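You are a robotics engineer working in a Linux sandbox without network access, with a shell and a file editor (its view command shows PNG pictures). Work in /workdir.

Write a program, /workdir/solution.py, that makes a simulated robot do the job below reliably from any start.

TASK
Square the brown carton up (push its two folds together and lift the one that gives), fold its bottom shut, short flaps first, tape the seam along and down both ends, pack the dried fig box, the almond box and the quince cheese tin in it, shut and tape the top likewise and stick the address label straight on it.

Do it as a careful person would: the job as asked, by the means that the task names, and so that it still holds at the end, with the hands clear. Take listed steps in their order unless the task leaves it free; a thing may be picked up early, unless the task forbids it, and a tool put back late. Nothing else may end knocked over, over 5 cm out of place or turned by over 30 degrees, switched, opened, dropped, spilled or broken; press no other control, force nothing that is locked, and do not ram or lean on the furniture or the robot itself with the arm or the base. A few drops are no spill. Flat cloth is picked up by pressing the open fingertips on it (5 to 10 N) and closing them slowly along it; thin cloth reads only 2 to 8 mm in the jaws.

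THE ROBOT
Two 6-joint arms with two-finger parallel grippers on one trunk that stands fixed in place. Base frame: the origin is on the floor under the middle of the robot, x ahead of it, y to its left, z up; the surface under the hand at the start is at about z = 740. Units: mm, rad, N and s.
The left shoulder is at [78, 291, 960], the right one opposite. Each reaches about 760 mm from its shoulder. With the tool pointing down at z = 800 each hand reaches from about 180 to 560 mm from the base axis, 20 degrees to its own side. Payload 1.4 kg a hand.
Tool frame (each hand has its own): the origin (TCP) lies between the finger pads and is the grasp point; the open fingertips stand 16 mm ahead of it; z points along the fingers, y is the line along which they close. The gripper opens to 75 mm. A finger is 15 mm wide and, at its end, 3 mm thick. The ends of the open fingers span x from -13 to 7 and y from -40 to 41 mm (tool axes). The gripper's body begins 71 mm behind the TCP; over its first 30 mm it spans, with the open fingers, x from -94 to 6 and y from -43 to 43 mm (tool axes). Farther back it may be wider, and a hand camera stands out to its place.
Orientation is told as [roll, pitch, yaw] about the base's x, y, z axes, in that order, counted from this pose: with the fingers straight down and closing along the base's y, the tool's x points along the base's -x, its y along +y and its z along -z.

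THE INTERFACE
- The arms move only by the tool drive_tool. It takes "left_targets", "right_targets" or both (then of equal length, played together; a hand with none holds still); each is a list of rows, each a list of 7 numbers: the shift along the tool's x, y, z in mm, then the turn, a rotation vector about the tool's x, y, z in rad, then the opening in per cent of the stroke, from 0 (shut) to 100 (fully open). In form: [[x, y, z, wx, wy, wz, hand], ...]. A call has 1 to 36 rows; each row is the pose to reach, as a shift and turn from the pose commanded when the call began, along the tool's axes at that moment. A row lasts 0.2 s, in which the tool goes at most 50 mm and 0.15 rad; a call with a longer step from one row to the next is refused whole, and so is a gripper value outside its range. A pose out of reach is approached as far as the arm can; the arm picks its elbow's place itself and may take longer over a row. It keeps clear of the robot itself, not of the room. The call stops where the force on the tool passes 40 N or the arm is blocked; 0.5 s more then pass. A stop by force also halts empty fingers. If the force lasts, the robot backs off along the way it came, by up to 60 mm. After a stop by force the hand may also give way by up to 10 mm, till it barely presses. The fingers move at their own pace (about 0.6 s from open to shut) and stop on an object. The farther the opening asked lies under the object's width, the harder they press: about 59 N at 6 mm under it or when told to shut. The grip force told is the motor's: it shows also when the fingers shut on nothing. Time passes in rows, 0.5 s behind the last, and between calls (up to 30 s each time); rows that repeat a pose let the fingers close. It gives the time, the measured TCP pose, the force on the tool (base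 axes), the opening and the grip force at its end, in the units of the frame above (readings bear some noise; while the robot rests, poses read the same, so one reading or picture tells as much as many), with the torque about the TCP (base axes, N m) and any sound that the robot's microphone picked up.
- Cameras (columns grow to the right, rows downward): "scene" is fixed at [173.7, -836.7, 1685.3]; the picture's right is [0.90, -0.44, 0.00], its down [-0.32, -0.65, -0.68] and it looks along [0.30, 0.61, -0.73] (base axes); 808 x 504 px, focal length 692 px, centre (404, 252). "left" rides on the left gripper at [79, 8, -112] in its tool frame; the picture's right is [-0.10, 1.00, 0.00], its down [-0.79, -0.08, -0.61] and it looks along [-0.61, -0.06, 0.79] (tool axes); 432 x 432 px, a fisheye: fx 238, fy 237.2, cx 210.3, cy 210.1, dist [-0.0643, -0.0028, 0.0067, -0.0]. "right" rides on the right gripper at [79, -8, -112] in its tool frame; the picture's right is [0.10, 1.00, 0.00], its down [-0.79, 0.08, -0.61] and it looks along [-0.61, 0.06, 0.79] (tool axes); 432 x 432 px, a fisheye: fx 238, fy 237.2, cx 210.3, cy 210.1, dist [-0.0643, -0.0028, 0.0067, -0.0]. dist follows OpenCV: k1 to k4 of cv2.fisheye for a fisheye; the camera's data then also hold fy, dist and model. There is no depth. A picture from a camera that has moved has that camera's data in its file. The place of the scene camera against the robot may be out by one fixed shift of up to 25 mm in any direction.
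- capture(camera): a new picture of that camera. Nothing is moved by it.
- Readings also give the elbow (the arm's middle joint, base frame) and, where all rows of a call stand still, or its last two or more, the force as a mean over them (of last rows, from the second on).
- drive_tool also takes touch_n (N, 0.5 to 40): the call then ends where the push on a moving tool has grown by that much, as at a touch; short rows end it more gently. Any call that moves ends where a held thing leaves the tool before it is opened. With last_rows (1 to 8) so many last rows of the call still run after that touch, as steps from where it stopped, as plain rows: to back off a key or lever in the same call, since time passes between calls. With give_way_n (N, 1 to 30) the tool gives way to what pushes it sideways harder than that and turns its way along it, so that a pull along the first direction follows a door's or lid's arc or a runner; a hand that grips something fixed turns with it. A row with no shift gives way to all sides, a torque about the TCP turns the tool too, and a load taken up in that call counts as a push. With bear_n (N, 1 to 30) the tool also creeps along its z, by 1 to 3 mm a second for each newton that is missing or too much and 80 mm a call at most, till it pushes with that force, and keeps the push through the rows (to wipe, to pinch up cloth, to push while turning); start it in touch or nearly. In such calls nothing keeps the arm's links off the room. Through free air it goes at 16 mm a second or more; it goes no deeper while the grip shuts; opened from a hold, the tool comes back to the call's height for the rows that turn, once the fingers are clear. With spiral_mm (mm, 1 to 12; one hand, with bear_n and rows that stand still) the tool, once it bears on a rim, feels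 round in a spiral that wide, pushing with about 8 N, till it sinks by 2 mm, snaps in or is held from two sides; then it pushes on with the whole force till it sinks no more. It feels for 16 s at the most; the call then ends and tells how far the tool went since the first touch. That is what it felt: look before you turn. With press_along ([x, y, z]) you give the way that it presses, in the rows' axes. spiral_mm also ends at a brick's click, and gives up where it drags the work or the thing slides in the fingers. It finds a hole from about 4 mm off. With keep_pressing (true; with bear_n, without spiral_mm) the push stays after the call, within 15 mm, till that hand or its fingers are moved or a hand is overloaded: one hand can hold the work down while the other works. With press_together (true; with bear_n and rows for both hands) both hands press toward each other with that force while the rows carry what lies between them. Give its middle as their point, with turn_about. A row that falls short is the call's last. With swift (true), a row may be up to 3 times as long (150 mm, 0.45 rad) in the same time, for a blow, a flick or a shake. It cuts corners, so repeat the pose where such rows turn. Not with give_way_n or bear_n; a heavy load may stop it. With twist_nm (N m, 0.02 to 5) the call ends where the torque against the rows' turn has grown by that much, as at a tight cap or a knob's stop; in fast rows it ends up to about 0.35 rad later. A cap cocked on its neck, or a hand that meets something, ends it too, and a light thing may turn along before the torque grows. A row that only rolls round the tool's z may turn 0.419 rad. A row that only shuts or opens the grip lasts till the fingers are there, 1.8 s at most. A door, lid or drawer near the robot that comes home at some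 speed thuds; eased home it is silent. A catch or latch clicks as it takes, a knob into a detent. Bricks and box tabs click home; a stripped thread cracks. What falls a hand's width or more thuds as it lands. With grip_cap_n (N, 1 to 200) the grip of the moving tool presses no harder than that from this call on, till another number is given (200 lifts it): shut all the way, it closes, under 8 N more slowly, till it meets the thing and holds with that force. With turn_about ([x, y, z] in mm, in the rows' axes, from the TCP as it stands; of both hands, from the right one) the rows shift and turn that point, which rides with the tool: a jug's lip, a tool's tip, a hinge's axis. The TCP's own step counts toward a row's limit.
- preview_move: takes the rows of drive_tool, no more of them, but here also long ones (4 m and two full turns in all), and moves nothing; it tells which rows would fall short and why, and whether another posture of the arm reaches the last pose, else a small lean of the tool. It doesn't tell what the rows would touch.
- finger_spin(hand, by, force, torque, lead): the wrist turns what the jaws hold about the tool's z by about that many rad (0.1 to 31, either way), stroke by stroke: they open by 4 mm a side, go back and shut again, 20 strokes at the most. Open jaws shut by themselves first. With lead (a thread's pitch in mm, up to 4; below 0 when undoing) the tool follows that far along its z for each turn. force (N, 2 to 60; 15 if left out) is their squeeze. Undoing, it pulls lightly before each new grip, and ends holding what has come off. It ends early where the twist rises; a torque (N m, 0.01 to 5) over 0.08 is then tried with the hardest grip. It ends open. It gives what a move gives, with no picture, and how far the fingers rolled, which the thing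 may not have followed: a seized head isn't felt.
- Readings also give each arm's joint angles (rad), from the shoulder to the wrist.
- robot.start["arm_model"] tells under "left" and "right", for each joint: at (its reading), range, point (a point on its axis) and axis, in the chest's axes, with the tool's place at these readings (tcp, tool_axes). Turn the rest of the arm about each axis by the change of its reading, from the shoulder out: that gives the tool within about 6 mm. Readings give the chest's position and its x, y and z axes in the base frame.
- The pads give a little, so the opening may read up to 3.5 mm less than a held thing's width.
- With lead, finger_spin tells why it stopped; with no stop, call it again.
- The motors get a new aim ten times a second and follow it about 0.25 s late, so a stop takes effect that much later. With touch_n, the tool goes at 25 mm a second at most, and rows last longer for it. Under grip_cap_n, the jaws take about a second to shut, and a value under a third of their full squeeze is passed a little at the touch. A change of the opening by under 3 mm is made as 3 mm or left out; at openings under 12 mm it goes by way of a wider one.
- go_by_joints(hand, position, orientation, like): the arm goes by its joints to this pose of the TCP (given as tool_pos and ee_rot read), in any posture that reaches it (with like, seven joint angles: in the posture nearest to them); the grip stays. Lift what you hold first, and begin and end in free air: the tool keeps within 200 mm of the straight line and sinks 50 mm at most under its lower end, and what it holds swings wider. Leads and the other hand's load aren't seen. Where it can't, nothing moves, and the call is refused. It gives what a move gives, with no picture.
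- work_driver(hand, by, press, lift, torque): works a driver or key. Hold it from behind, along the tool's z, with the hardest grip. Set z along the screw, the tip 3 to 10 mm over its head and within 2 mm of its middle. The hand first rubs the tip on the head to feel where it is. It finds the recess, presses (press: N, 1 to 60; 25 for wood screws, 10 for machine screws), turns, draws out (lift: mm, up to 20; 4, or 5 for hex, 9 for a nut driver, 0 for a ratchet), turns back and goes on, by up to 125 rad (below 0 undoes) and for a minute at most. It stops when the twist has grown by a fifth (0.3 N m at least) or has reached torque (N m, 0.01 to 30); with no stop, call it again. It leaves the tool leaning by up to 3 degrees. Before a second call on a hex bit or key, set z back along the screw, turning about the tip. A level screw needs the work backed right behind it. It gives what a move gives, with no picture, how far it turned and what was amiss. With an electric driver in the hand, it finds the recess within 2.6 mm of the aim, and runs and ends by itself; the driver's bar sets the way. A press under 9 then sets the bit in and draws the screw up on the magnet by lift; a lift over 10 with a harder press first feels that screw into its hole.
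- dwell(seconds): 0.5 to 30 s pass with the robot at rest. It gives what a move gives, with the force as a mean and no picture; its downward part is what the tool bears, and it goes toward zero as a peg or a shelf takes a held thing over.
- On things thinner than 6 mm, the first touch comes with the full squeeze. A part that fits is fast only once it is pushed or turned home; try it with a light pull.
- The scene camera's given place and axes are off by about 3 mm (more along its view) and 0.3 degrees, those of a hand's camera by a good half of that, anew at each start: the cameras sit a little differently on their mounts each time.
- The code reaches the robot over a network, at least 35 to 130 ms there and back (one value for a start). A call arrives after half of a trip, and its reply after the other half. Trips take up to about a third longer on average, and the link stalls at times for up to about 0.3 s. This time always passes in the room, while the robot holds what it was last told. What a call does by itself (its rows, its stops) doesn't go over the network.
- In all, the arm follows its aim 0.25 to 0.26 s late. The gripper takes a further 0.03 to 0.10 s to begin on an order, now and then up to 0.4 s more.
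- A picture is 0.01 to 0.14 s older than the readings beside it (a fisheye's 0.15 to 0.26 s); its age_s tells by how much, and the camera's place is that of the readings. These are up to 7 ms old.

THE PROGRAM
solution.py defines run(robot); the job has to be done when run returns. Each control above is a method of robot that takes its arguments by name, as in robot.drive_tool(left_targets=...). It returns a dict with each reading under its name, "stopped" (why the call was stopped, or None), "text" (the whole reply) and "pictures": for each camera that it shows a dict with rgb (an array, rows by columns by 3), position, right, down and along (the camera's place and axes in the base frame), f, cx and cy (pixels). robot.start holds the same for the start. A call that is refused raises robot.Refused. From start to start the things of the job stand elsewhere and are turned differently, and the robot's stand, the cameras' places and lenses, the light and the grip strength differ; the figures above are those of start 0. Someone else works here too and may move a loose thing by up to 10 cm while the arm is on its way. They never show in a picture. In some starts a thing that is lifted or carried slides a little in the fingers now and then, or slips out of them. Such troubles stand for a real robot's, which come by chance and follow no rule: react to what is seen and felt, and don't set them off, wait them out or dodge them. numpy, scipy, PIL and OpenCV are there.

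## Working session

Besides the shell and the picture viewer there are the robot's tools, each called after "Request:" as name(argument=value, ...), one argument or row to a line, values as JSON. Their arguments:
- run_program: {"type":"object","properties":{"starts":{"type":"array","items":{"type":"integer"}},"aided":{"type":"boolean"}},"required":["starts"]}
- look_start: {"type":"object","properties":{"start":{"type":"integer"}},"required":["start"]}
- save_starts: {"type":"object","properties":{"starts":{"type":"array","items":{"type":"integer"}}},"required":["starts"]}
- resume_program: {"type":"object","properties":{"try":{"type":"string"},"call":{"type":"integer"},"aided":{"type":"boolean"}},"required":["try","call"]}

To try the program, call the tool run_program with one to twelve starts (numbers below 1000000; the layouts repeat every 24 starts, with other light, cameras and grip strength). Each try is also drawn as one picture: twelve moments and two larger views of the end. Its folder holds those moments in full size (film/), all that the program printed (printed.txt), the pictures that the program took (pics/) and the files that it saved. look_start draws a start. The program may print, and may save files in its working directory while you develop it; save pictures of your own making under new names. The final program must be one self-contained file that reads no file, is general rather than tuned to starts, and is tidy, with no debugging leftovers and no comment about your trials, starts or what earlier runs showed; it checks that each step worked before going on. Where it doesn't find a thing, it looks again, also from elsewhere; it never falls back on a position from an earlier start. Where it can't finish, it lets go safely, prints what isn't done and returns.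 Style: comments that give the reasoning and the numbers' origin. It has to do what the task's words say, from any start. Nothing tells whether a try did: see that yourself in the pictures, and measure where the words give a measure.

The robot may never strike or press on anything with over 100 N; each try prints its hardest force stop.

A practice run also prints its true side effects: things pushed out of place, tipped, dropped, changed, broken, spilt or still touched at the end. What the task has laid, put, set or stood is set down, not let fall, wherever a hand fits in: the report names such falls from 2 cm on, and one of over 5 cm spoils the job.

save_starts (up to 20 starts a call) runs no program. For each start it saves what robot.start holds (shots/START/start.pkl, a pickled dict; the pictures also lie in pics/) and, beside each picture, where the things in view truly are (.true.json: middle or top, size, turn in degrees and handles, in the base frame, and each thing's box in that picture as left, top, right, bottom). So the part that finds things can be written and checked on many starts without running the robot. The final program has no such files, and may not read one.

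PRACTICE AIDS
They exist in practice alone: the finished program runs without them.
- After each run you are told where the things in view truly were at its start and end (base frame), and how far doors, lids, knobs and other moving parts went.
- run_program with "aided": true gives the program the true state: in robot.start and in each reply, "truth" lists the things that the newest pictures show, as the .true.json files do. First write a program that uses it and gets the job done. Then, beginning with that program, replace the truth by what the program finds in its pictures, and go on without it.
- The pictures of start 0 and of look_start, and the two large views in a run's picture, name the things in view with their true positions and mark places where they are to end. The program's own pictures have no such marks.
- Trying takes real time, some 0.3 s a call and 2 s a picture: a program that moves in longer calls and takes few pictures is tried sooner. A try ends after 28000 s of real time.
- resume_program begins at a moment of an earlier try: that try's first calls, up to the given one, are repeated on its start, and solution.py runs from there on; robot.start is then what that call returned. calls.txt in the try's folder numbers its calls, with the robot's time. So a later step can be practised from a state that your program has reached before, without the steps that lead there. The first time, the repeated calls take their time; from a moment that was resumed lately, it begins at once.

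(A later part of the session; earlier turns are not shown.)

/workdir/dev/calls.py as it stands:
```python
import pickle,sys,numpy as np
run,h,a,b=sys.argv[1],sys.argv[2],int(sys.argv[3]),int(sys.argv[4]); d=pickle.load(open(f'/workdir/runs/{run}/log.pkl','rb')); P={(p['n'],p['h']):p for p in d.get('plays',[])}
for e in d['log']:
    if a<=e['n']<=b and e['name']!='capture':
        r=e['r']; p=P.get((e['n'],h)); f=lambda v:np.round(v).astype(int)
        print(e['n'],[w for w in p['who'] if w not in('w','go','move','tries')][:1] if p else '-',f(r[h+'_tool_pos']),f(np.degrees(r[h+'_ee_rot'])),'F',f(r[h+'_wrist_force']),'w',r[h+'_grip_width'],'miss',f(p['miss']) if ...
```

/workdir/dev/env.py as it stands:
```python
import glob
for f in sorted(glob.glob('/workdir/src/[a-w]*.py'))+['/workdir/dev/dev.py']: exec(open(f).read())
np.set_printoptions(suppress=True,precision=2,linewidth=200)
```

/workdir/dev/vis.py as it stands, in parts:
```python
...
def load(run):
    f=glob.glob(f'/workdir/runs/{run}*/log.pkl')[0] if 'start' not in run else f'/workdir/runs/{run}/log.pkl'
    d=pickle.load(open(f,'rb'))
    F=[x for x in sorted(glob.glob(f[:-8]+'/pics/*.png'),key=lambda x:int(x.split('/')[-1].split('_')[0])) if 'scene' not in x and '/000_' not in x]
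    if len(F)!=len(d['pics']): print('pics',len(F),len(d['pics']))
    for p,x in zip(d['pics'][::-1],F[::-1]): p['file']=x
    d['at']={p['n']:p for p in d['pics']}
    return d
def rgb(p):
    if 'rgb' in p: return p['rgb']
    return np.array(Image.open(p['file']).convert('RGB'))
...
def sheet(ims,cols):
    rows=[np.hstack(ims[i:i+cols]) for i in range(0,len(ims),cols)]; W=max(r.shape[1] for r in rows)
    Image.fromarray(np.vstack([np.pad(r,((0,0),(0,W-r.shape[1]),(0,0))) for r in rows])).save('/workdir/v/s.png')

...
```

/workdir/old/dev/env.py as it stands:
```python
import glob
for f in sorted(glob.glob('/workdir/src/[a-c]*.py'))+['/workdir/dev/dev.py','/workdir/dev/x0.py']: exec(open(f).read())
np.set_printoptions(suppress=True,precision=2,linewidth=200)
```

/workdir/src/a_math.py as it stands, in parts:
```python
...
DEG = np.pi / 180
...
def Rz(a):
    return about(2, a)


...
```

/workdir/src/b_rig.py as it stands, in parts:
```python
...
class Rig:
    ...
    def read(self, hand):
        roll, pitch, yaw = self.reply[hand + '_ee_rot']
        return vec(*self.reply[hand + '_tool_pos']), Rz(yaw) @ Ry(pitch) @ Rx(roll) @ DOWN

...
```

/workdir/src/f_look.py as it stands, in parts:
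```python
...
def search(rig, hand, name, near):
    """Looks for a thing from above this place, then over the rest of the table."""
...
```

```bash
cd /workdir && python3 dev/calls.py 088_start96 right 544 556 | cut -c1-200; cat dev/vis.py | head -60; grep -n "^GOODS\|^LID\|^FLAP\|^BOARD\|^CREASE\|^SIZE" src/*.py
```

```text
544 ['settle'] [ 425 -201  929] [ 2 -4  7] F [-1  0  1] w 51.8 miss [0 0 0] 
546 ['overbend'] [ 424 -193  835] [ 2 -3  7] F [-3 -2  6] w 41.6 miss [-2  0  3] 
547 - [ 426 -202  834] [ 3 -4  7] F [0 1 0] w 19.8 miss  
548 ['overbend'] [ 426 -202  834] [ 3 -4  7] F [2 1 4] w 19.8 miss [-2  2  2] 
549 - [ 426 -203  834] [ 3 -4  7] F [2 1 4] w 19.5 miss  
550 ['overbend'] [ 424 -196  890] [ 3 -3  7] F [-1 -1 -2] w 44.2 miss [-2  3 -2] 
551 - [ 426 -195  891] [ 3 -3  7] F [2 0 0] w 44.2 miss  
552 - [ 381 -270  927] [ 38  49 -64] F [-1  2  2] w 44.2 miss  
553 ['travel'] [ 375 -291  937] [ 30  67 -83] F [ 0 -1  1] w 74.9 miss [ 0  1 -3] 
554 - [ 375 -291  936] [ 30  67 -83] F [0 0 0] w 74.9 miss  
556 - [ 293 -306  889] [ -1   3 -16] F [ 0  0 -3] w 74.9 miss  
exec(open('/workdir/dev/env.py').read())
import sys,time
from PIL import Image
cv2.setNumThreads(1)
def load(run):
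    f=glob.glob(f'/workdir/runs/{run}*/log.pkl')[0] if 'start' not in run else f'/workdir/runs/{run}/log.pkl'
    d=pickle.load(open(f,'rb'))
    F=[x for x in sorted(glob.glob(f[:-8]+'/pics/*.png'),key=lambda x:int(x.split('/')[-1].split('_')[0])) if 'scene' not in x and '/000_' not in x]
    if len(F)!=len(d['pics']): print('pics',len(F),len(d['pics']))
    for p,x in zip(d['pics'][::-1],F[::-1]): p['file']=x
    d['at']={p['n']:p for p in d['pics']}
    return d
def rgb(p):
    if 'rgb' in p: return p['rgb']
    return np.array(Image.open(p['file']).convert('RGB'))
def picture(p,arms=None):
    h=p['cam']; a=arms[h] if arms else Arm(h)
    if 'rgb' not in p:
        a.__dict__.update(p['arm']); pic=Picture(dict(p['data'],rgb=rgb(p)),a,p['reading'],(np.zeros((1,3)),np.zeros(1))); pic.free=np.unpackbits(p['free']).reshape(432,432)>0; return pic
    B=[]
    for k in HANDS:
        c,r=arm_balls(k,p['q'][k],p['gap'][k]); B.append((c+p['at'][k][0]-fk(k,p['q'][k])[0],r))
    a.shift=p['at'][h][0]-fk(h,p['q'][h])[0]; P,R=p['at'][h]; a.fixing=(p['position']-P)@R,R.T@camera_axes(p)
    return Picture(p,a,p['q'][h],(np.vstack([b[0] for b in B]),np.concatenate([b[1] for b in B])))
def alltruth(d):
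    T={}
    for p in ([d['start']] if 'start' in d else [])+d['pics'][:14]: T.update(things(p['truth']))
    return T
def draw(pic,shapes,colour='brown',k=2,text='',edges=False):
    im=cv2.resize(pic.data['rgb'],None,fx=k,fy=k,interpolation=cv2.INTER_CUBIC)
    f=cv2.resize(pic.free.astype(np.uint8),None,fx=k,fy=k,interpolation=0); im[(f==0),2]=np.clip(im[(f==0),2].astype(int)+50,0,255)
    px=lambda u:(int((u[0]+.5)*k),int((u[1]+.5)*k))
    if edges:
        for u in pic.edges(colour)[0][1:]: im[min(px(u)[1],432*k-1),min(px(u)[0],432*k-1)]=(0,255,255)
    for s in shapes:
        col=colour
        if isinstance(s[0],str): col,s=s
        P,T,S=s; v=visible(pic,col,P,T,S); uv,n,w=pic.trace(P[v],T[v]); m=pic.misses(col,uv,n)[1]
        for u,mm in zip(uv,m): cv2.circle(im,px(u),1,(0,255,0) if mm<1.5 else (255,0,0),-1)
    cv2.putText(im,text,(4,18),0,.6,(255,255,0),2); return im
def sheet(ims,cols):
    rows=[np.hstack(ims[i:i+cols]) for i in range(0,len(ims),cols)]; W=max(r.shape[1] for r in rows)
    Image.fromarray(np.vstack([np.pad(r,((0,0),(0,W-r.shape[1]),(0,0))) for r in rows])).save('/workdir/v/s.png')

def clear_of(balls, boxes): return min([float((b.distance(balls[0]) - balls[1]).min()) for b in boxes], default=1e3)
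src/c_model.py:7:CREASE = {'near': 55.5, 'left': 52.0, 'far': 55.5, 'right': 52.0}
src/c_model.py:11:LID = 55.5 + BOARD / 2        # from the middle to the outside of the shut long flaps
src/e_find.py:5:GOODS = {'fig': vec(100, 52, 36), 'almond': vec(85, 50, 34), 'tin': vec(52, 52, 44)}
```

```bash
cd /workdir && export OMP_NUM_THREADS=1 && cat > /tmp/a.py <<'E'
exec(open('/workdir/dev/vis.py').read())
d=load('088_start96')
ns=[n for n in d['at'] if 519<=n<=600]
print(ns)
for n in (523,555,560,600):
    p=d['at'][n]
    for t in p['truth']:
        if any(k in str(t.get('name','')) for k in ('tin','fig','almond')): print(n,{k:t[k] for k in t if k not in('box',)})
ims=[cv2.resize(rgb(d['at'][n]),None,fx=1.4,fy=1.4) for n in (541,545,555,560,566,600)]
sheet(ims,3)
E
python3 /tmp/a.py | cut -c1-260
```

```text
[519, 523, 536, 541, 545, 555, 560, 566, 579, 584, 588, 595, 600]
523 {'name': 'dried fig box', 'centre': [503.0, -113.0, 765.0], 'size': [100.0, 52.0, 36.0], 'yaw': 98.0, 'tilt': 3, 'foot_top_z': [744.0, 786.0]}
523 {'name': 'almond box', 'centre': [446.0, -158.0, 765.0], 'size': [85.0, 50.0, 34.0], 'yaw': -85.0, 'tilt': 0, 'foot_top_z': [747.0, 782.0]}
523 {'name': 'quince cheese tin', 'centre': [439.0, -75.0, 769.0], 'size': [52.0, 52.0, 44.0], 'yaw': -54.0, 'tilt': 10, 'foot_top_z': [742.0, 797.0]}
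555 {'name': 'dried fig box', 'centre': [503.0, -110.0, 764.0], 'size': [100.0, 52.0, 36.0], 'yaw': 98.0, 'tilt': 3, 'foot_top_z': [743.0, 785.0]}
555 {'name': 'almond box', 'centre': [446.0, -155.0, 764.0], 'size': [85.0, 50.0, 34.0], 'yaw': -85.0, 'tilt': 0, 'foot_top_z': [747.0, 781.0]}
555 {'name': 'quince cheese tin', 'centre': [439.0, -73.0, 769.0], 'size': [52.0, 52.0, 44.0], 'yaw': -54.0, 'tilt': 8, 'foot_top_z': [742.0, 795.0]}
560 {'name': 'dried fig box', 'centre': [503.0, -110.0, 764.0], 'size': [100.0, 52.0, 36.0], 'yaw': 98.0, 'tilt': 3, 'foot_top_z': [743.0, 785.0]}
560 {'name': 'almond box', 'centre': [446.0, -155.0, 764.0], 'size': [85.0, 50.0, 34.0], 'yaw': -85.0, 'tilt': 0, 'foot_top_z': [747.0, 781.0]}
560 {'name': 'quince cheese tin', 'centre': [439.0, -73.0, 769.0], 'size': [52.0, 52.0, 44.0], 'yaw': -54.0, 'tilt': 8, 'foot_top_z': [742.0, 795.0]}
600 {'name': 'dried fig box', 'centre': [503.0, -113.0, 764.0], 'size': [100.0, 52.0, 36.0], 'yaw': 97.0, 'tilt': 3, 'foot_top_z': [743.0, 785.0]}
600 {'name': 'almond box', 'centre': [446.0, -158.0, 764.0], 'size': [85.0, 50.0, 34.0], 'yaw': -86.0, 'tilt': 0, 'foot_top_z': [747.0, 781.0]}
600 {'name': 'quince cheese tin', 'centre': [440.0, -78.0, 768.0], 'size': [52.0, 52.0, 44.0], 'yaw': -55.0, 'tilt': 7, 'foot_top_z': [742.0, 795.0]}
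```

View /workdir/v/s.png

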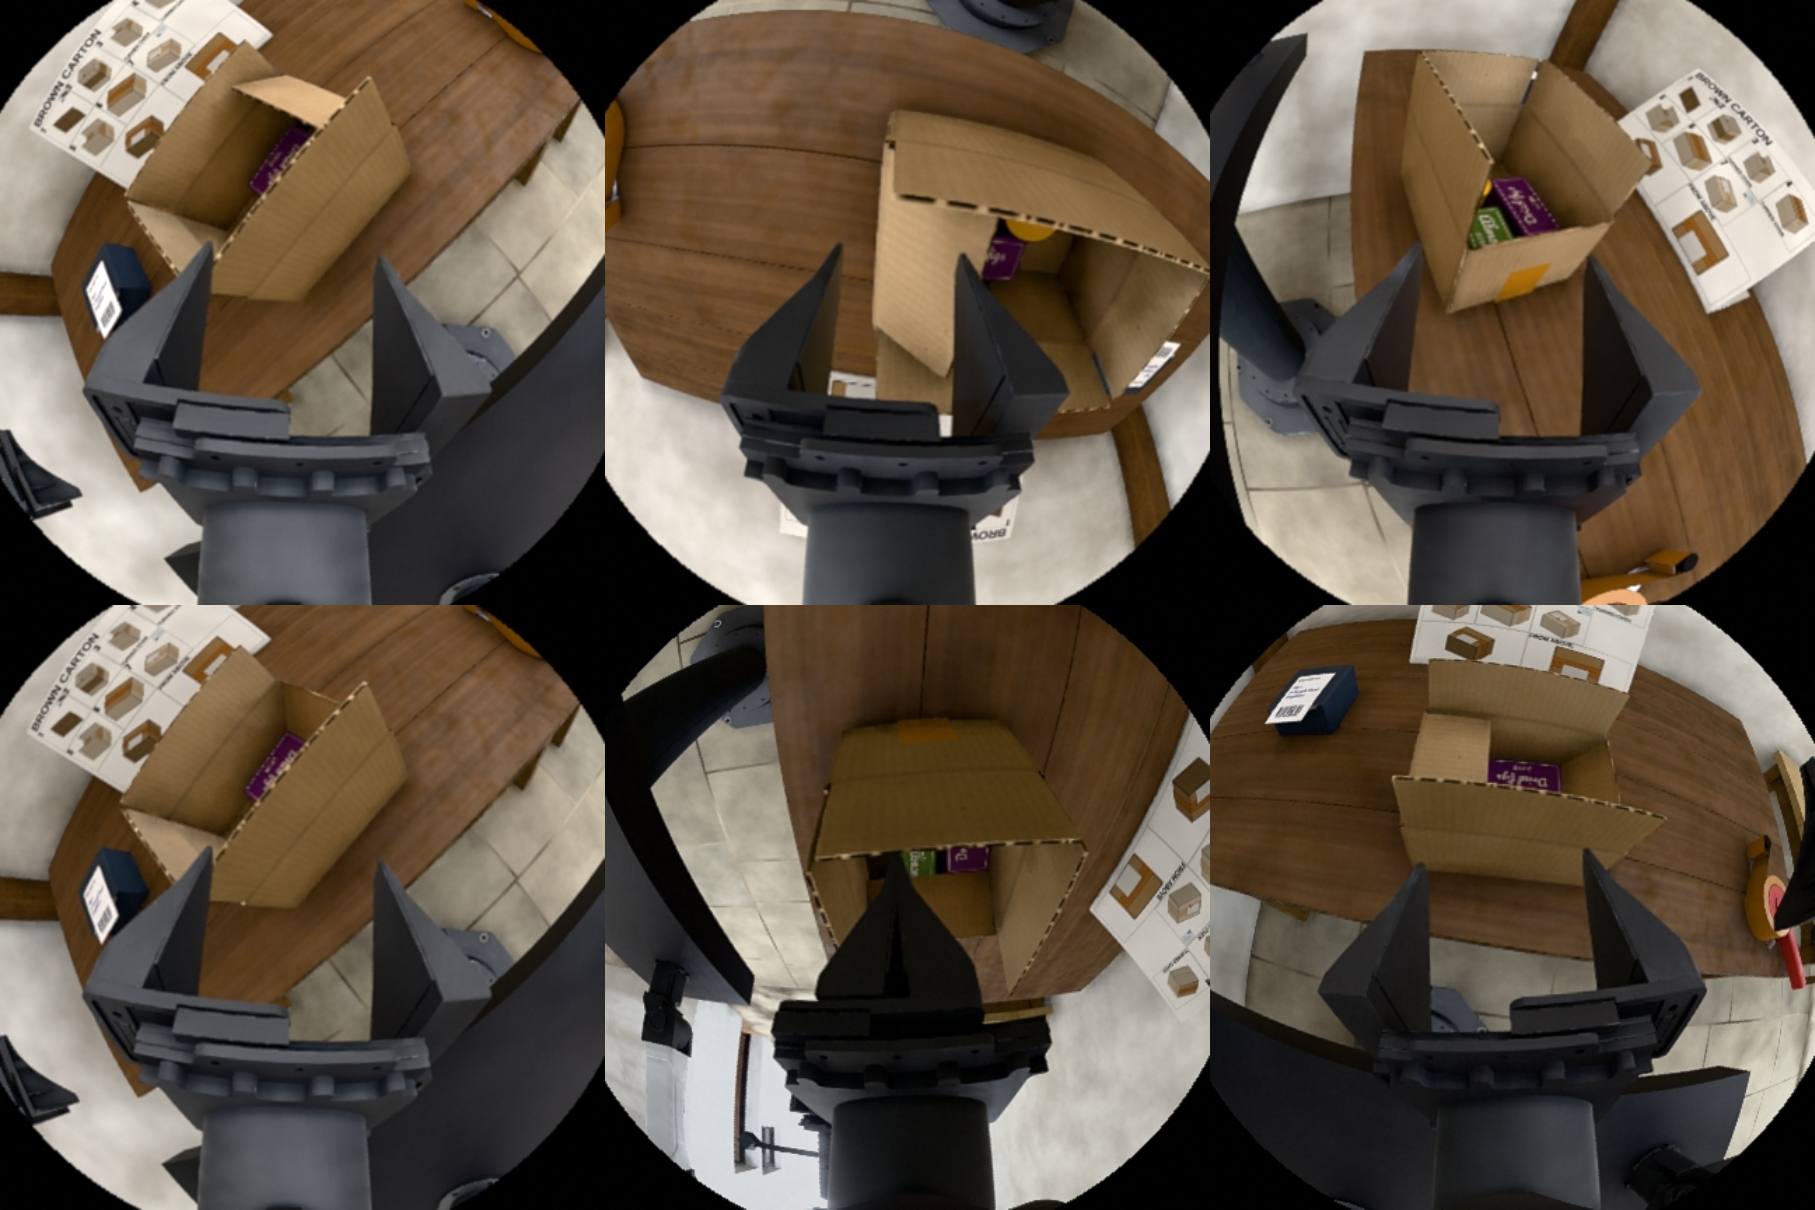

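```bash
cd /workdir && export OMP_NUM_THREADS=1 && sed -n 1,14p src/c_model.py && cat dev/env.py | head -30 && cat > dev/goods.py <<'E'
exec(open('/workdir/dev/vis.py').read())
import re
for run in sys.argv[1:]:
  for f in sorted(glob.glob(f'/workdir/runs/{run}*/log.txt')):
    t=open(f).read(); m=re.search(r'mark packed call (\d+)',t)
    if not m: continue
    d=pickle.load(open(f[:-3]+'pkl','rb')); n0=int(m.group(1))
    c=re.search(r'mark packed.*?c=\[ *(-?\d+) +(-?\d+) +(\d+)\] yaw (-?[\d.]+).*?err \[ *(-?\d+) +(-?\d+)',t,re.S)
    cp=np.array([int(c[1])-int(c[5]),int(c[2])-int(c[6])]); yaw=float(c[4])*DEG
    out={}
    for p in d['pics']:
        if n0-3<p['n']<n0+24:
            for x in p['truth']:
                k=[k for k in('fig','almond','tin') if k in x['name']]
                if k and k[0] not in out:
                    v=(np.array(x['centre'][:2])-cp)@Rz(yaw)[:2,:2]
                    out[k[0]]=f"{k[0]} {v[0]:4.0f} {v[1]:4.0f} t{x.get('tilt',0):<2} top {x['foot_top_z'][1]:.0f}"
    print(f.split('/')[-2],' | '.join(out.get(k,k+' -') for k in('fig','almond','tin')))
E
python3 dev/goods.py 087 088
```

```text
# ---------------------------------------------------------------- the carton

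# Measured in the pictures: length and width, the board, the flaps, and their creases' heights from the middle.
LONG, SHORT, BOARD, FLAP = 210.0, 150.0, 3.6, 75.0
CREASE = {'near': 55.5, 'left': 52.0, 'far': 55.5, 'right': 52.0}
WALLS = tuple(CREASE)
UP, LOW = 1, -1               # the two ends
SQUARE, FLAT = np.pi / 2, 2 * DEG
LID = 55.5 + BOARD / 2        # from the middle to the outside of the shut long flaps
RIM = 55.5 + FLAP             # from the middle to the edge of the open long flaps


import glob
for f in sorted(glob.glob('/workdir/src/[a-w]*.py'))+['/workdir/dev/dev.py']: exec(open(f).read())
np.set_printoptions(suppress=True,precision=2,linewidth=200)
087_start75 fig   29  -13 t0  top 783 | almond  -31  -52 t0  top 781 | tin  -32   23 t8  top 795
087_start78 fig   41  -17 t0  top 783 | almond  -19  -54 t0  top 782 | tin  -17   21 t8  top 795
087_start82 fig   41  -22 t3  top 786 | almond  -14  -55 t0  top 782 | tin  -15   18 t7  top 794
087_start83 fig   46  -15 t0  top 783 | almond  -14  -55 t0  top 781 | tin  -14   22 t8  top 795
087_start84 fig   59  -10 t0  top 784 | almond   -2  -49 t0  top 782 | tin    0   25 t8  top 795
087_start89 fig   44  -18 t0  top 783 | almond   -9  -57 t0  top 781 | tin  -10   28 t0  top 791
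087_start90 fig   49  -10 t0  top 784 | almond   -9  -53 t0  top 782 | tin  -13   21 t8  top 795
087_start92 fig   57  -14 t0  top 783 | almond   -3  -52 t0  top 782 | tin   -3   18 t7  top 794
087_start93 fig   41  -17 t3  top 785 | almond  -23  -53 t0  top 782 | tin  -23   20 t8  top 794
087_start94 fig   56  -14 t0  top 783 | almond   -6  -54 t0  top 782 | tin   -5   25 t9  top 796
087_start95 fig   51  -22 t0  top 783 | almond  -10  -59 t0  top 781 | tin   -8   16 t8  top 796
088_start100 fig   60   -9 t0  top 783 | almond    2  -50 t0  top 782 | tin   -1   24 t7  top 794
088_start101 fig   39  -20 t0  top 783 | almond  -22  -57 t0  top 782 | tin  -20   21 t8  top 794
088_start103 fig   50  -19 t3  top 786 | almond  -11  -52 t0  top 782 | tin  -11   24 t8  top 795
088_start104 fig   47  -22 t3  top 786 | almond  -12  -56 t0  top 782 | tin  -13   21 t9  top 795
088_start105 fig   44  -19 t3  top 785 | almond  -16  -53 t0  top 782 | tin  -17   19 t7  top 794
088_start109 fig   50  -15 t0  top 783 | almond  -11  -52 t0  top 781 | tin  -14   19 t7  top 794
088_start110 fig   53  -17 t0  top 783 | almond   -9  -54 t0  top 782 | tin   -7   31 t0  top 792
088_start91 fig   56  -30 t0  top 783 | almond   -4  -51 t180 top 782 | tin   -3   22 t7  top 794
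088_start96 fig   44  -14 t3  top 786 | almond  -17  -54 t0  top 782 | tin  -16   30 t10 top 797
088_start97 fig   65  -22 t3  top 786 | almond    0  -53 t0  top 782 | tin    2   20 t9  top 795
088_start98 fig   35  -24 t4  top 786 | almond  -26  -50 t0  top 782 | tin  -28   23 t8  top 795
```

```bash
cd /workdir && cat src/i_tape.py
```

```text
# ---------------------------------------------------------------- the tape gun

# The gun's frame, measured in the pictures: origin in the roll's hub, x to its front, z up as it lies on its side.
ROLLER, ROLLER_RADIUS = vec(107, -63.5, 0), 12.5
HANDLE_Y, HANDLE_WIDTH = -27.5, 22.0
ROLL = joined(ring(55.1, 25, 90), ring(38.6, 25, 90))
GUN_BALLS = np.array([(28 * np.cos(a), 28 * np.sin(a), 0, 30) for a in np.arange(7) * 2 * np.pi / 7]
                     + [(x, HANDLE_Y, 0, 17) for x in (-70, -100, -125, -150, -175)]
                     + [(x, -52, z, 15) for x in (55, 80, 105) for z in (-14, 14)])


def gun_grip(along, lean, camera, tilt=0.0):
    """The hand's pose in that frame, across the handle; camera is 1 toward the gun's front and -1 toward its rear.

    A hand that is tilted about the handle grips higher, so that its lower finger stays off the table.
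    """
    return vec(along, HANDLE_Y, 30 * abs(tilt) - 6), Rx(tilt) @ axes(vec(np.sin(lean), 0, -np.cos(lean)), camera * X)


# The wrist only rolls far enough for taping with its camera toward the gun's front, and only reaches a gun that
# points away from the robot with the camera toward its rear. So the gun is parked crosswise and taken anew there.
WORK = gun_grip(-80, -12 * DEG, 1)        # about the grip for taping


def carrying_grip(rig, *places):
    """The grip nearest to the gun's weight that reaches it where it lies, and at these places."""
    holds = [((-95 - along) / 100 + lean / 150, along, lean * DEG, -1) for along, lean in product((-95, -110, -125), range(0, 41, 8))]
    options = [(cost + abs(tilt) / 40, gun_grip(*hold, tilt * DEG))
               for (cost, *hold), tilt in product(holds + [(0.2, -80, -12 * DEG, 1)], (0, -8, 8, -16, 16, -24, 24))]
    plan = lambda grip: down_to(rig.things['gun'], grip) + [way for place in places for way in down_to(place, aligned(grip))]
    return rig.choose('right', options, plan, rig.room(['gun']), 50, room=5, other=False)[1][0]


@persistent
def park_gun(rig):
    """Lays the gun at the table's right end."""
    put_back(rig, 'right')
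    gun, others = rig.things['gun'], rig.room(['gun'])
    grip, options = carrying_grip(rig), []
    for x, y, turn in product(range(360, 561, 25), range(-660, -449, 25), (70, 85, 100)):
        yaw = heading(vec(x, y, 0) - mount('right')) + turn * DEG
        place = gun.at(vec(x, y, KINDS['gun'].height) - Rz(yaw) @ vec(-90, HANDLE_Y, 0), yaw)
        points = outline([place])
        # It leaves the tin room beside the work zone; only its roll has to be on the table.
        options.append((crowding(points, [WORK_ZONE], 130) + crowding(points, others, 30) + overhang(rig, place.p[None], 80), place))
    place, = rig.choose('right', options, lambda t: down_to(t, aligned(grip)) + down_to(t, WORK), others, 50, room=5, other=False)[1]
    take(rig, 'right', 'gun', grip)
    put(rig, 'right', place)


@persistent
def return_gun(rig):
    put_back(rig, 'right')
    home = rig.homes['gun']
    take(rig, 'right', 'gun', carrying_grip(rig, home))
    put(rig, 'right', home)
    find(rig, 'right', 'gun')


def fetch_gun(rig, grip):
    """Takes the gun for taping, and anew if it has slid in the hand."""
    arm = rig.arm['right']
    if has_slid(arm, grip):
        put_back(rig, 'right')
    if not arm.holding:
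        if rig.choose('right', [(0,)], lambda: down_to(rig.things['gun'], grip), rig.room(['gun']), 50, 5, False)[0] < 0.3:
            park_gun(rig)
        take(rig, 'right', 'gun', grip)


END, TAIL = LONG / 2 + BOARD, 55      # from the middle to the outside of an end wall; the roller's way down it
PRESS = 6.5                           # N on the lid: the tape takes hold from 3.5 N on, and the arm's play costs up to 1.5


def roller_at(c, grip, place, tilt, push=NOTHING, turn=NOTHING):
    """The roller's middle at this place (along, across, above) from the lid's middle; tilt leans the handle ahead."""
    middle, S = seam(c)
    front = -Z * np.cos(tilt) - S[0] * np.sin(tilt)
    G = rot(turn) @ np.column_stack([front, np.cross(S[1], front), S[1]])
    return to(middle + place @ S + G @ (grip[0] - ROLLER), G @ grip[1], None, push @ S)


def hold_beside(rig, path):
    """The shut left hand presses on the near long flap, out of the way of the right arm along this path."""
    middle, (along, across, _) = seam(rig.carton)

    def way(at, back, aside, roll, height=0.0, down=0.0):
        return tip_at(middle + along * at + across * 58 + Z * height, rot(vec(aside, back, 0)) @ Rz(roll) @ DOWN,
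                      TIP_END, 0, -down * Z)

    # The tips grip on the lid at leans of up to 32 degrees.
    options = [(np.hypot(back, aside) / 300 + abs(at) / 1000, at, back * DEG, aside * DEG, roll * DEG)
               for at, back, aside, roll in product((-30, -10, 5, 20, 40), range(-28, 1, 7), range(-30, -5, 6), (-150, *range(-45, 61, 15)))
               if np.hypot(back, aside) < 33]
    rig.arm['left'].spot = TIP_END
    how = rig.choose('left', options, lambda *o: [way(*o, 25), way(*o, -2, 12)], [], 0, room=22, other=path)[1]
    rig.come('left', way(*how, 25))
    rig.move('left', way(*how, 0), speed=6)
    rig.move('left', way(*how, -2, 12), hold=1)


def lift_left(rig):
    """The left hand lets go of the lid and waits high up, above the right arm's way."""
    rig.move('left', to(push=NOTHING), to(rig.arm['left'].aim[0] + 35 * Z), speed=10)
    rig.travel('left', HIGH)


class Roller:
    """Drives the gun's roller over the carton, and corrects the soft arm in the directions in which it is free."""

    def __init__(self, rig):
        self.rig, self.arm = rig, rig.arm['right']
        self.shift, self.turn, self.last = np.zeros(3), np.zeros(3), None

    def ways(self, *stages, wall=False):
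        """A stage is (along, above, tilt, push along, push up). Tape only sticks while the roller lies within 5
        degrees of flat on the card, so on the walls it follows the carton's skew."""
        turn = self.turn + Z * (self.rig.carton.skew - SQUARE) * wall
        return [roller_at(self.rig.carton, self.arm.grip, vec(t, 0, z) + self.shift, tilt, vec(ahead, 0, up), turn)
                for t, z, tilt, ahead, up in stages]

    def roll(self, free, *stages, speed=5):
        """Returns where the roller got to."""
        rig, wall, self.last = self.rig, not free[0], stages[-1]
        rig.move('right', *self.ways(*stages, wall=wall), speed=speed, turn=0.06, hold=1)
        rig.check_grip('right', 'gun')
        middle, S = seam(rig.carton)
        place = S @ (rig.point('right', self.arm.spot) - middle)
        self.shift = np.clip(self.shift - 0.8 * (place - vec(stages[-1][0], 0, stages[-1][1])) * free, -12, 12)
        self.turn = np.clip(0.3 * self.turn - 0.7 * (rotvec(rig.at('right')[1] @ self.arm.aim[1].T)), -0.08, 0.08)
        return place


def left_wall(tilt):
    """The stages that bound the roller's way over the left edge and down the wall."""
    r = ROLLER_RADIUS
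    return [(END - 14, r, tilt, 1, -5), (END + r + 5, 0, tilt, 0, 0), (END + r - 8, -TAIL, tilt, -5, 0),
            (END + r + 18, -TAIL, tilt, 0, 0)]


def lay_tape(rig, roller):
    """Rolls the tape up the right wall, along the seam and down the left wall."""
    r, roll, on_wall, on_lid, on_edge = ROLLER_RADIUS, roller.roll, (0, 1, 1), (1, 1, 0), (0, 1, 0)
    roll(on_wall, (-END - r - 12, -TAIL, 0, 0, 0), speed=10)
    roll(on_wall, (-END - r - 4, -TAIL, 0, 0, 0))
    # Under a push the readings put the roller 4 mm and 1 mm a newton too far.
    pressed = (-END - r + 9, -TAIL, 0, 5.5, 0)
    roll(on_wall, (-END - r + 2, -TAIL, 0, 0, 0), pressed, pressed, (-END - r + 9, -30, 0, 5.5, 0.7))
    roll(on_wall, (-END - r + 8, -12, 0, 4.5, 0.7))
    # It creeps over the edge with little push, or it would jump ahead by 12 mm for each newton.
    corner = roll(on_wall, (-END - r + 6, -4, 0, 2, 0.7))[0]
    for k in range(8):
        place = roll(on_edge, (corner + 4 * k, min(3 + 4 * k, r + 2), 0, 1.8, 0.3))
        if place[0] > corner + r + 3:
            break
    roller.shift[2], roller.arm.trim = 0, np.zeros(6)       # these corrections only held for the level hand
    roll(on_lid, (place[0] + 3, r, 0, 1.3, -2.5))
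    for t in (35, 55, 80):
        roll(on_lid, (t - END, r, 0, 1, -PRESS))
    lift_left(rig)            # 55 mm of tape hold the flaps
    # The more the gun is tilted at the left wall, the lower the right arm passes under the left, and the nearer the stand.
    steep, = rig.choose('right', [((85 - tilt) / 40, tilt * DEG) for tilt in range(70, 86, 3)],
                        lambda tilt: roller.ways(*left_wall(tilt), wall=True), list(rig.things.values()), HANDLE_WIDTH, 9, False)[1]
    for t, share in ((0, 0.2), (35, 0.45), (65, 0.7), (END - 16, 1)):
        roll(on_lid, (t, r, share * steep, 1, -PRESS))
    hold_beside(rig, roller.ways(*left_wall(steep), wall=True))
    # Tape that is left loose for some 35 mm tears there, so it is pressed right up to the edge.
    roll(on_lid, (END - 7, r, steep, 1, -PRESS))
    height = roll(on_lid, (END - 7, r, steep, 1, -2))[2]
    for k in range(8):
        place = roll(on_edge, (END - 2 + 5 * k, height - min(2 * k, 8), steep, 1, -1.5))
        if place[2] < height - 12 or place[0] > END + r + 9:
            break
    # It has to be well below the edge before it is pulled in, or it climbs back onto the lid.
    roll(on_wall, (END + min(5 * k - 2, r + 1), -13, steep, 0, -0.3))
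    for z, push in ((-22, 1.5), (-30, 4), (-45, 5), (-TAIL, 5)):
        roll(on_wall, (END + r - 3 - push, z, steep, -push, -0.3))


def tear_off(rig, roller):
    """Takes the gun off, wherever it has got to, so that the tape runs over the blade. 100 mm of free tape tear there."""
    rig.check_grip('right', 'gun')
    t, z, tilt = roller.last[:3]
    if t > END:
        roller.roll(NOTHING, (END + ROLLER_RADIUS + 12, z, tilt, 0, 0))
        stages = [(END + ROLLER_RADIUS + out, max(up, z + 10), 35 * DEG) for out, up in ((15, -TAIL), (50, -10), (60, 40), (60, 70))]
    else:
        stages = [(t - 25, z + 30, tilt), (max(t - 80, -END - 55), z + 80, tilt / 2)]
    if t > 0:
        lift_left(rig)
    for stage in stages:
        roller.roll(NOTHING, (*stage, 0, 0), speed=12)


def taping_grip(rig):
    """The grip that leaves the arm most room on the roller's way, and its share of the margins.

    At the left wall the arm is nearly straight, and each degree that the gun is turned takes 8 mm of its reach.
    A hand that leans toward the gun's front gains reach there, and loses it at the right wall.
    """
    r, arm = ROLLER_RADIUS, rig.arm['right']
    stages = [(-END - r - 40, -TAIL, 0, 0, 0), (-END - r + 9, -TAIL, 0, 5.5, 0), *left_wall(78 * DEG)[1:]]

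    def plan(grip):
        carry(rig, 'right', 'gun', grip)
        return [roller_at(rig.carton, grip, vec(t, 0, z), tilt, vec(ahead, 0, up), Z * turn)
                for t, z, tilt, ahead, up in stages for turn in (0, rig.carton.skew - SQUARE - 2 * DEG)]

    options = [(abs(lean + 8) / 50, gun_grip(-80, lean * DEG, 1)) for lean in range(-14, 7, 2)]
    rig.arm['right'] = copy(arm)          # a stand-in that takes each grip in turn
    best = rig.choose('right', options, plan, list(rig.things.values()), HANDLE_WIDTH, room=10, other=False)
    rig.arm['right'] = arm
    return best


@persistent
def tape(rig, place):
    if taping_grip(rig)[0] < 0.6:
        put_back(rig, 'right')
        (shift_open if rig.carton.flaps[UP, 'far'] < 70 * DEG else slide)(rig, place, 10)
    grip, = taping_grip(rig)[1]
    fetch_gun(rig, grip)
    rig.travel('right', *Roller(rig).ways((-END - ROLLER_RADIUS - 45, -TAIL, 0, 0, 0)))
    hold_shut(rig)
    rig.come('right', *Roller(rig).ways((-END - ROLLER_RADIUS - 30, -TAIL, 0, 0, 0)))
    measure_grip(rig, 'right')
    if has_slid(rig.arm['right'], grip):
        raise Retry('the gun slides in the hand')
    roller = Roller(rig)
    try:
        lay_tape(rig, roller)
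    finally:
        tear_off(rig, roller)


@persistent
def lay_down(rig):
    """The gun is levelled beside the carton before it goes down: the direct way would swing it out to the table's edge."""
    arm, gun = rig.arm['right'], rig.things['gun']
    if arm.holding:
        options = [(np.hypot(x - 400, y + 400) / 500, on_thing(gun.at(vec(x, y, gun.p[2]), gun.yaw), arm.grip, 190))
                   for x, y in product((400, 440, 480), (-400, -450, -500))]
        share, (way,) = rig.choose('right', options, lambda way: [way], rig.room(), HANDLE_WIDTH, other=False)
        if share > 0.2:
            rig.travel('right', way)
        put(rig, 'right', gun)


@persistent
def taped(rig, tail):
    """Whether tape lies on both flaps all along the seam and `tail` mm down each end.

    Its log(red / blue) exceeds that of the card beside it by 0.5 to 2, but from one side glare may wash it out.
    """
    if UP not in look(rig, 'right').taped:
        return False
    spots = [(t, 0) for t in range(-96, 97, 12)] + [(end * END, -z) for end in (-1, 1) for z in range(15, tail + 1, 5)]
    covered = np.zeros((2, len(spots)), bool)
    for hand, end in (('right', -1), ('left', 1), ('left', 0)):
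        if not covered.all():
            middle, S = seam(rig.carton)
            rig.rest(OTHER[hand])
            picture = view(rig, hand, middle + S[0] * end * 80, vec(end, 1 - abs(end), 0.9) @ S, 260)
            middle, S = seam(refit(picture, rig.carton).carton)
            points = middle + np.array(spots) @ S[::2]
            orange = cv2.GaussianBlur(picture.redness + picture.yellowness, (0, 0), 1.2)
            at = lambda off: orange[picture.pixels(picture.project(points + off * S[1]))]
            facing = np.array([t * end > (-75 if z == 0 else 0) for t, z in spots]) & picture.shows(points)
            covered |= [facing & (at(off) > (at(52) + at(-52)) / 2 + 0.25) for off in (-8, 8)]
    return covered.all()


def fold_flaps(rig, place):
    for wall in ('right', 'left'):
        fold_short(rig, wall, place)
    for wall in ('far', 'near'):
        fold_long(rig, wall, place)


def seal(rig, place):
    """Tapes the seam, with a second strip over the first where that has not held all the way."""
    for tail in (50, 35, 35, 35):
        tape(rig, place)
        lay_down(rig)
        if taped(rig, tail):
            return
    raise GiveUp('the tape does not stick')
```

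```bash
cd /workdir && cat src/f_look.py
```

```text
# ---------------------------------------------------------------- looking

# Postures that see the table's middle with each joint at widely different angles, which tells their errors apart.
# The last one looks at the arm's own side.
SURVEY = np.array([[0.81, 0.85, 0.87, 1.3, 1.89, 0.57], [0.05, -0.24, 2.65, 0.05, 0.96, 1.11],
                   [0.08, 0.9, 1.1, 1.32, 0.95, 1.65], [0.13, 0.53, 1.26, 1.32, 0.96, -1.5],
                   [1.04, 0.29, 2.01, 0.54, 2.02, -1.7], [1.14, 0.45, 1.91, 1.12, 2.49, -0.48],
                   [-0.15, 0.0, 1.75, 1.0, 1.5, 0.0]])
OWNER = {'fig': 'left', 'almond': 'left', 'label': 'left', 'leaflet': 'right', 'tin': 'right', 'gun': 'right'}


def snap(rig, hand, of_held=False):
    """A picture from where the hand is. What the hands hold is masked out, unless the picture is of that."""
    arm, data = rig.arm[hand], rig.robot.capture(camera=hand)['pictures'][hand]
    R = camera_axes(data) @ arm.fixing[1].T
    reading = ik(hand, data['position'] - R @ arm.fixing[0], R)[0] - PLAY * arm.sense
    balls = [(*arm_balls(h, rig.posture(h), rig.opening(h), None if of_held else rig.arm[h].held), rig.arm[h].shift) for h in HANDS]
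    return Picture(data, arm, reading, (np.vstack([c + shift for c, _, shift in balls]), np.concatenate([r for _, r, _ in balls])))


def aim_camera(rig, hand, target, side, distance):
    """Points a hand's camera at the target, from as near to this side and distance as the arm allows."""
    # The fingers fill the lower half of the picture, so the target is put 20 degrees above its middle.
    arm, sight = rig.arm[hand], vec(-np.sin(18 * DEG), 0, np.cos(18 * DEG))
    wish = axes(-unit(side), Z + 0.3 * unit(mount(hand) - target) * vec(1, 1, 0))
    gap = arm.gap if arm.width else OPEN

    def plan(a, b, roll, scale):
        ray = wish @ rot(vec(a, b, 0)) @ Rz(roll)
        R = ray @ axes(sight, X).T
        return [to(target - ray[:, 2] * distance * scale - R @ arm.fixing[0], R, gap)]

    options = [(np.hypot(a, b) / 120 + abs(roll) / 900 + abs(scale - 1), a * DEG, b * DEG, roll * DEG, scale)
               for a, b, roll, scale in product(range(-45, 46, 15), range(-45, 46, 15), range(-180, 180, 45), (1, 0.8, 1.2))]
    rig.travel(hand, *plan(*rig.choose(hand, options, plan, rig.room(), gap, room=25)[1]))
    rig.wait(0.5)


def view(rig, hand, *target):
    aim_camera(rig, hand, *target)
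    return snap(rig, hand)


def survey(rig):
    """Calibrates the arms and finds everything. Till then the hands keep above 90 mm and away from the back."""
    rig.things = {'low': Box((600, 0, TABLE), np.eye(3), (900, 1400, 180)), 'back': Box((900, 0, 800), np.eye(3), (520, 1400, 460))}
    rig.travel('left', to(*fk('left', SURVEY[-1])))
    for aside in (0, 0.2, -0.2):
        pictures = []
        for hand in ('right', 'left'):
            for q in SURVEY:
                rig.travel(hand, to(*rig.arm[hand].pose(q + vec(aside, 0, 0, 0, 0, 0)), OPEN))
                rig.wait(0.5)
                pictures.append(snap(rig, hand))
            rig.arm[hand].wood = np.median([picture.table_colour() for picture in pictures[-len(SURVEY):]], 0)
        rig.carton = calibrate_on_carton(rig.arm, pictures)
        for hand in HANDS:
            rig.arm[hand].aim = rig.at(hand)
        if rig.carton:
            break
    else:
        raise GiveUp('the flat carton was not found')
    rig.table = table_top(pictures)
    found = {name: locate([picture for picture in pictures if picture.hand == OWNER[name]], name) for name in KINDS}
    for name in KINDS:
        found[name] = found[name] or locate([picture for picture in pictures if picture.hand != OWNER[name]], name)
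        if not found[name] and name != 'leaflet':
            found[name] = search(rig, OWNER[name], name, vec(480, 300 * SIDE[OWNER[name]], TABLE))
    found['leaflet'] = found['leaflet'] or rig.things['back']
    rig.things = found


def search(rig, hand, name, near):
    """Looks for a thing from above this place, then over the rest of the table."""
    side = SIDE[hand]
    for target in (near, vec(400, 400 * side, TABLE), vec(620, 300 * side, TABLE), vec(480, 0, TABLE)):
        thing = locate([view(rig, hand, target, vec(-0.3, 0, 1), 290)], name)
        if thing:
            return thing
    raise GiveUp(f'the {name} was not found')


def find(rig, hand, name):
    """Finds a thing anew from where the hand is. The step begins again if it no longer lies as planned for."""
    last = rig.things[name]
    thing = locate([snap(rig, hand)], name, last)
    if not thing:
        way = to(*rig.arm[hand].aim, rig.arm[hand].gap)
        thing = search(rig, hand, name, last.p)
    else:
        way = None
    turn = 0 if name == 'tin' else wrap(thing.yaw - last.yaw, np.pi if name in GOODS else 2 * np.pi)
    rig.things[name] = thing.at(thing.p, last.yaw + turn)
    if norm(thing.p - last.p) > 20 or abs(turn) > 12 * DEG:
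        raise Retry(f'the {name} keeps being moved')
    if way:
        rig.come(hand, way)
    return rig.things[name]


def look(rig, hand):
    """Finds the carton anew. A flap that is seen face on does not show its angle, so bent flaps take two views.

    A lid that was pressed shut is either held by tape or has sprung open again; the first view, from an end, tells.
    """
    c, sightings, flaps = rig.carton, [], sorted(rig.touched - {'lid'})
    states = [c.sealed(), c.sprung()] if 'lid' in rig.touched else [c]
    for side in (vec(-0.45, 0.8 * SIDE[hand], 0.75), vec(-0.7, 0.1 * SIDE[hand], 1), vec(0, SIDE[hand], 0.7)):
        picture = view(rig, hand, c.p + 20 * Z, side, 360)
        fits = [fit for fit in (carton_in(picture, k, flaps) for k in states) if fit]
        fit = max(fits, key=lambda fit: fit.share) if fits else astray(picture, c)
        if fit:
            rig.carton = fit.carton
            sightings.append((picture, fit.carton.but(flaps=c.flaps)))
        if len(sightings) > bool(flaps):
            break
    if not sightings:
        raise GiveUp('the carton was not found again')
    for wall in flaps:
        rig.carton = rig.carton.bent(wall, swing(sightings, wall))
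    for picture, k in sightings[::-1] if flaps else ():
        rig.carton = refit(picture, k.but(flaps=rig.carton.flaps)).carton
    rig.touched = set()
    return rig.carton


def astray(picture, c):
    """The carton in a picture if it has been pushed far off or has tipped over a long side, or None."""
    spread = [6, 6, 2, 0.012, 0.012, 0.04]
    turned = [c.but(R=c.R @ Ry(turn)).levelled() for turn in (0, SQUARE, -SQUARE, np.pi)]
    fit = max((search_carton(picture, k, 200, 0.7, 12, spread) for k in turned), key=lambda fit: fit.score)
    return fit if fit.matched > 60 and fit.share > 0.65 else None


def confirm(rig, hand):
    """The last look before a touch, from where the hand is: its camera then errs as its fingertips do.

    The step begins again if the carton no longer stands as planned for.
    """
    before, way = rig.carton, to(*rig.arm[hand].aim, rig.arm[hand].gap)
    fit = carton_near(snap(rig, hand), before)
    c = rig.carton = fit.carton if fit else look(rig, hand)
    if norm(c.p - before.p) > 20 or norm(rotvec(c.R @ before.R.T)) > 8 * DEG:
        raise Retry('the carton keeps being moved')
    if not fit:
        rig.come(hand, way)
    return c
```

```bash
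cd /workdir && export OMP_NUM_THREADS=1 && cat dev/tc.py; dev/L 088_start105 'mark tfold' 170 | head -30; python3 dev/ends.py -1 088
```

```text
# tc.py run : coverage seen in each `taped`
exec(open('/workdir/dev/vis.py').read())
ims=[]
spots = [(t, 0) for t in range(-96, 97, 12)] + [(end * END, -z) for end in (-1, 1) for z in range(15, 51, 5)]
for f in sorted(glob.glob(f'/workdir/runs/{sys.argv[1]}*/log.txt')):
    run=f.split('/')[-2]; d=load(run); L=open(f).read()
    for n in map(int,re.findall(r'^taped .*#(\d+)',L,re.M)):
        P=[p for p in d['pics'] if n<p['n']<=n+20]; nxt=[int(x) for x in re.findall(r'^(?:tape |== mark \w+ call |tumble ).*?#?(\d+)(?: t=.*)?$',L,re.M)]
        stop=min([x for x in nxt if x>n] or [n+20]); P=[p for p in P if p['n']<=stop][1:]
        cov=np.zeros((2,len(spots)),bool); row=[]
        for p,end in zip(P,(-1,1,0)):
            pic=picture(p); c=refit(pic,Carton(**p['prior'])).carton; middle,S=seam(c)
            points = middle + np.array(spots) @ S[::2]
            orange = cv2.GaussianBlur(pic.redness + pic.yellowness, (0, 0), 1.2)
            at = lambda off: orange[pic.pixels(pic.project(points + off * S[1]))]
            facing = np.array([t * end > (-75 if z == 0 else 0) for t, z in spots]) & pic.shows(points)
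            now=np.array([facing & (at(off) > (at(52) + at(-52)) / 2 + 0.25) for off in (-8, 8)]); cov|=now
            im=pic.data['rgb'].copy()
            for k,off in enumerate((-8,8)):
                for u,ok,fa in zip(pic.project(points+off*S[1]),now[k],facing):
                    if fa and not ok: cv2.circle(im,(int(u[0]),int(u[1])),1,(255,0,0),-1)
            cv2.putText(im,f'{run[9:]} #{p["n"]}',(4,18),0,.6,(255,255,0),2); row.append(im[20:300])
        txt=lambda r:''.join('#' if x else '.' for x in r)
        print(run[9:],n,len(P),*[txt(r[17:25][::-1])+'|'+txt(r[:17])+'|'+txt(r[25:]) for r in cov])
        if not cov.all() and row: ims+=row[:2]
if ims: sheet(ims[:16],4)
== mark tfold call 662 t=1473 cpu 60
tape ([461 -110] 4d) t=1473 #662
 take right gun ([-80 -28 -6] R) t=1473 #662
 [#667] gun@[432 -611]22 err [2.6 -1.3 -1. ] -0.3
 hold_shut t=1500 #672
 [#675 l] c=[465 -108 796] yaw 1.7 skew 93 UP n47 l93 f41 r93 m151 s0.66 | err [0 -4 -1] [-0.3 0.1 -0.6] sk0 1 -1 0 3
 lay_tape . t=1512 #681
 hold_beside (([454 164 924] R . [0 1 -5]) ([453 196 912] R . [0 0 0]) ([453 183 857] R . [0 -5 0]) ([452 209 857] R . [0 0 0])) t=1559 #699
 choose l 0.82 (5 -14d -24d 0d)
 tear_off . t=1587 #714
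 >> #720 t=1604 heard : snap
put right gun@[432 -611]22 t=1614 #723
taped 50 t=1623 #730
 [#733 r] NO FIT | true c=[466 -109 797] yaw 1.9 skew 93 UP n90 l94 f90 r90
 [#733 r] NO FIT | true c=[466 -109 797] yaw 1.9 skew 93 UP n90 l94 f90 r90
 [#738 r] c=[467 -106 796] yaw 1.9 skew 93 UP n90 l90 f90 r90 m150 s0.85 | err [1 1 -1] [-0.1 -0.1 0.1] sk0 -0 -4 -0 -0
 [#738 r] c=[468 -106 796] yaw 1.8 skew 93 UP n54 l93 f49 r93 m169 s0.68 | err [2 1 -1] [-0.1 -0. -0.1] sk0 -37 -1 -42 3
== mark ttape call 754 t=1680 cpu 67
lay_label t=1680 #754
 [#757] label@[594 296]0 err [1. -1.7 1.3] 0.3
 choose l 0.69 (20d 0d -1)
 [#770 r] c=[467 -106 797] yaw 1.5 skew 93 UP n90 l90 f90 r90 m60 s0.82 | err [1 1 0] [-0.1 -0. -0.4] sk0 -0 -4 -0 -0
 [#771] label (array([0.3, 2.3, 2.1]), 0.2) true (array([-1.1, -29.8, 55.3]), 0.2)
press_label t=1732 #778
 [#795] label (array([0.2, 3.8, 1.5]), -0.3) true (array([5.7, -32.1, 0.3]), -0.7)
== mark label call 795 t=1765 cpu 70
return_gun t=1765 #795
 take right gun ([-95 -28 -6] R) t=1765 #795
 [#799] gun@[430 -611]22 err [1.8 -0.2 -0.6] 0.7
 put right gun@[631 -361]24 t=1777 #802
```

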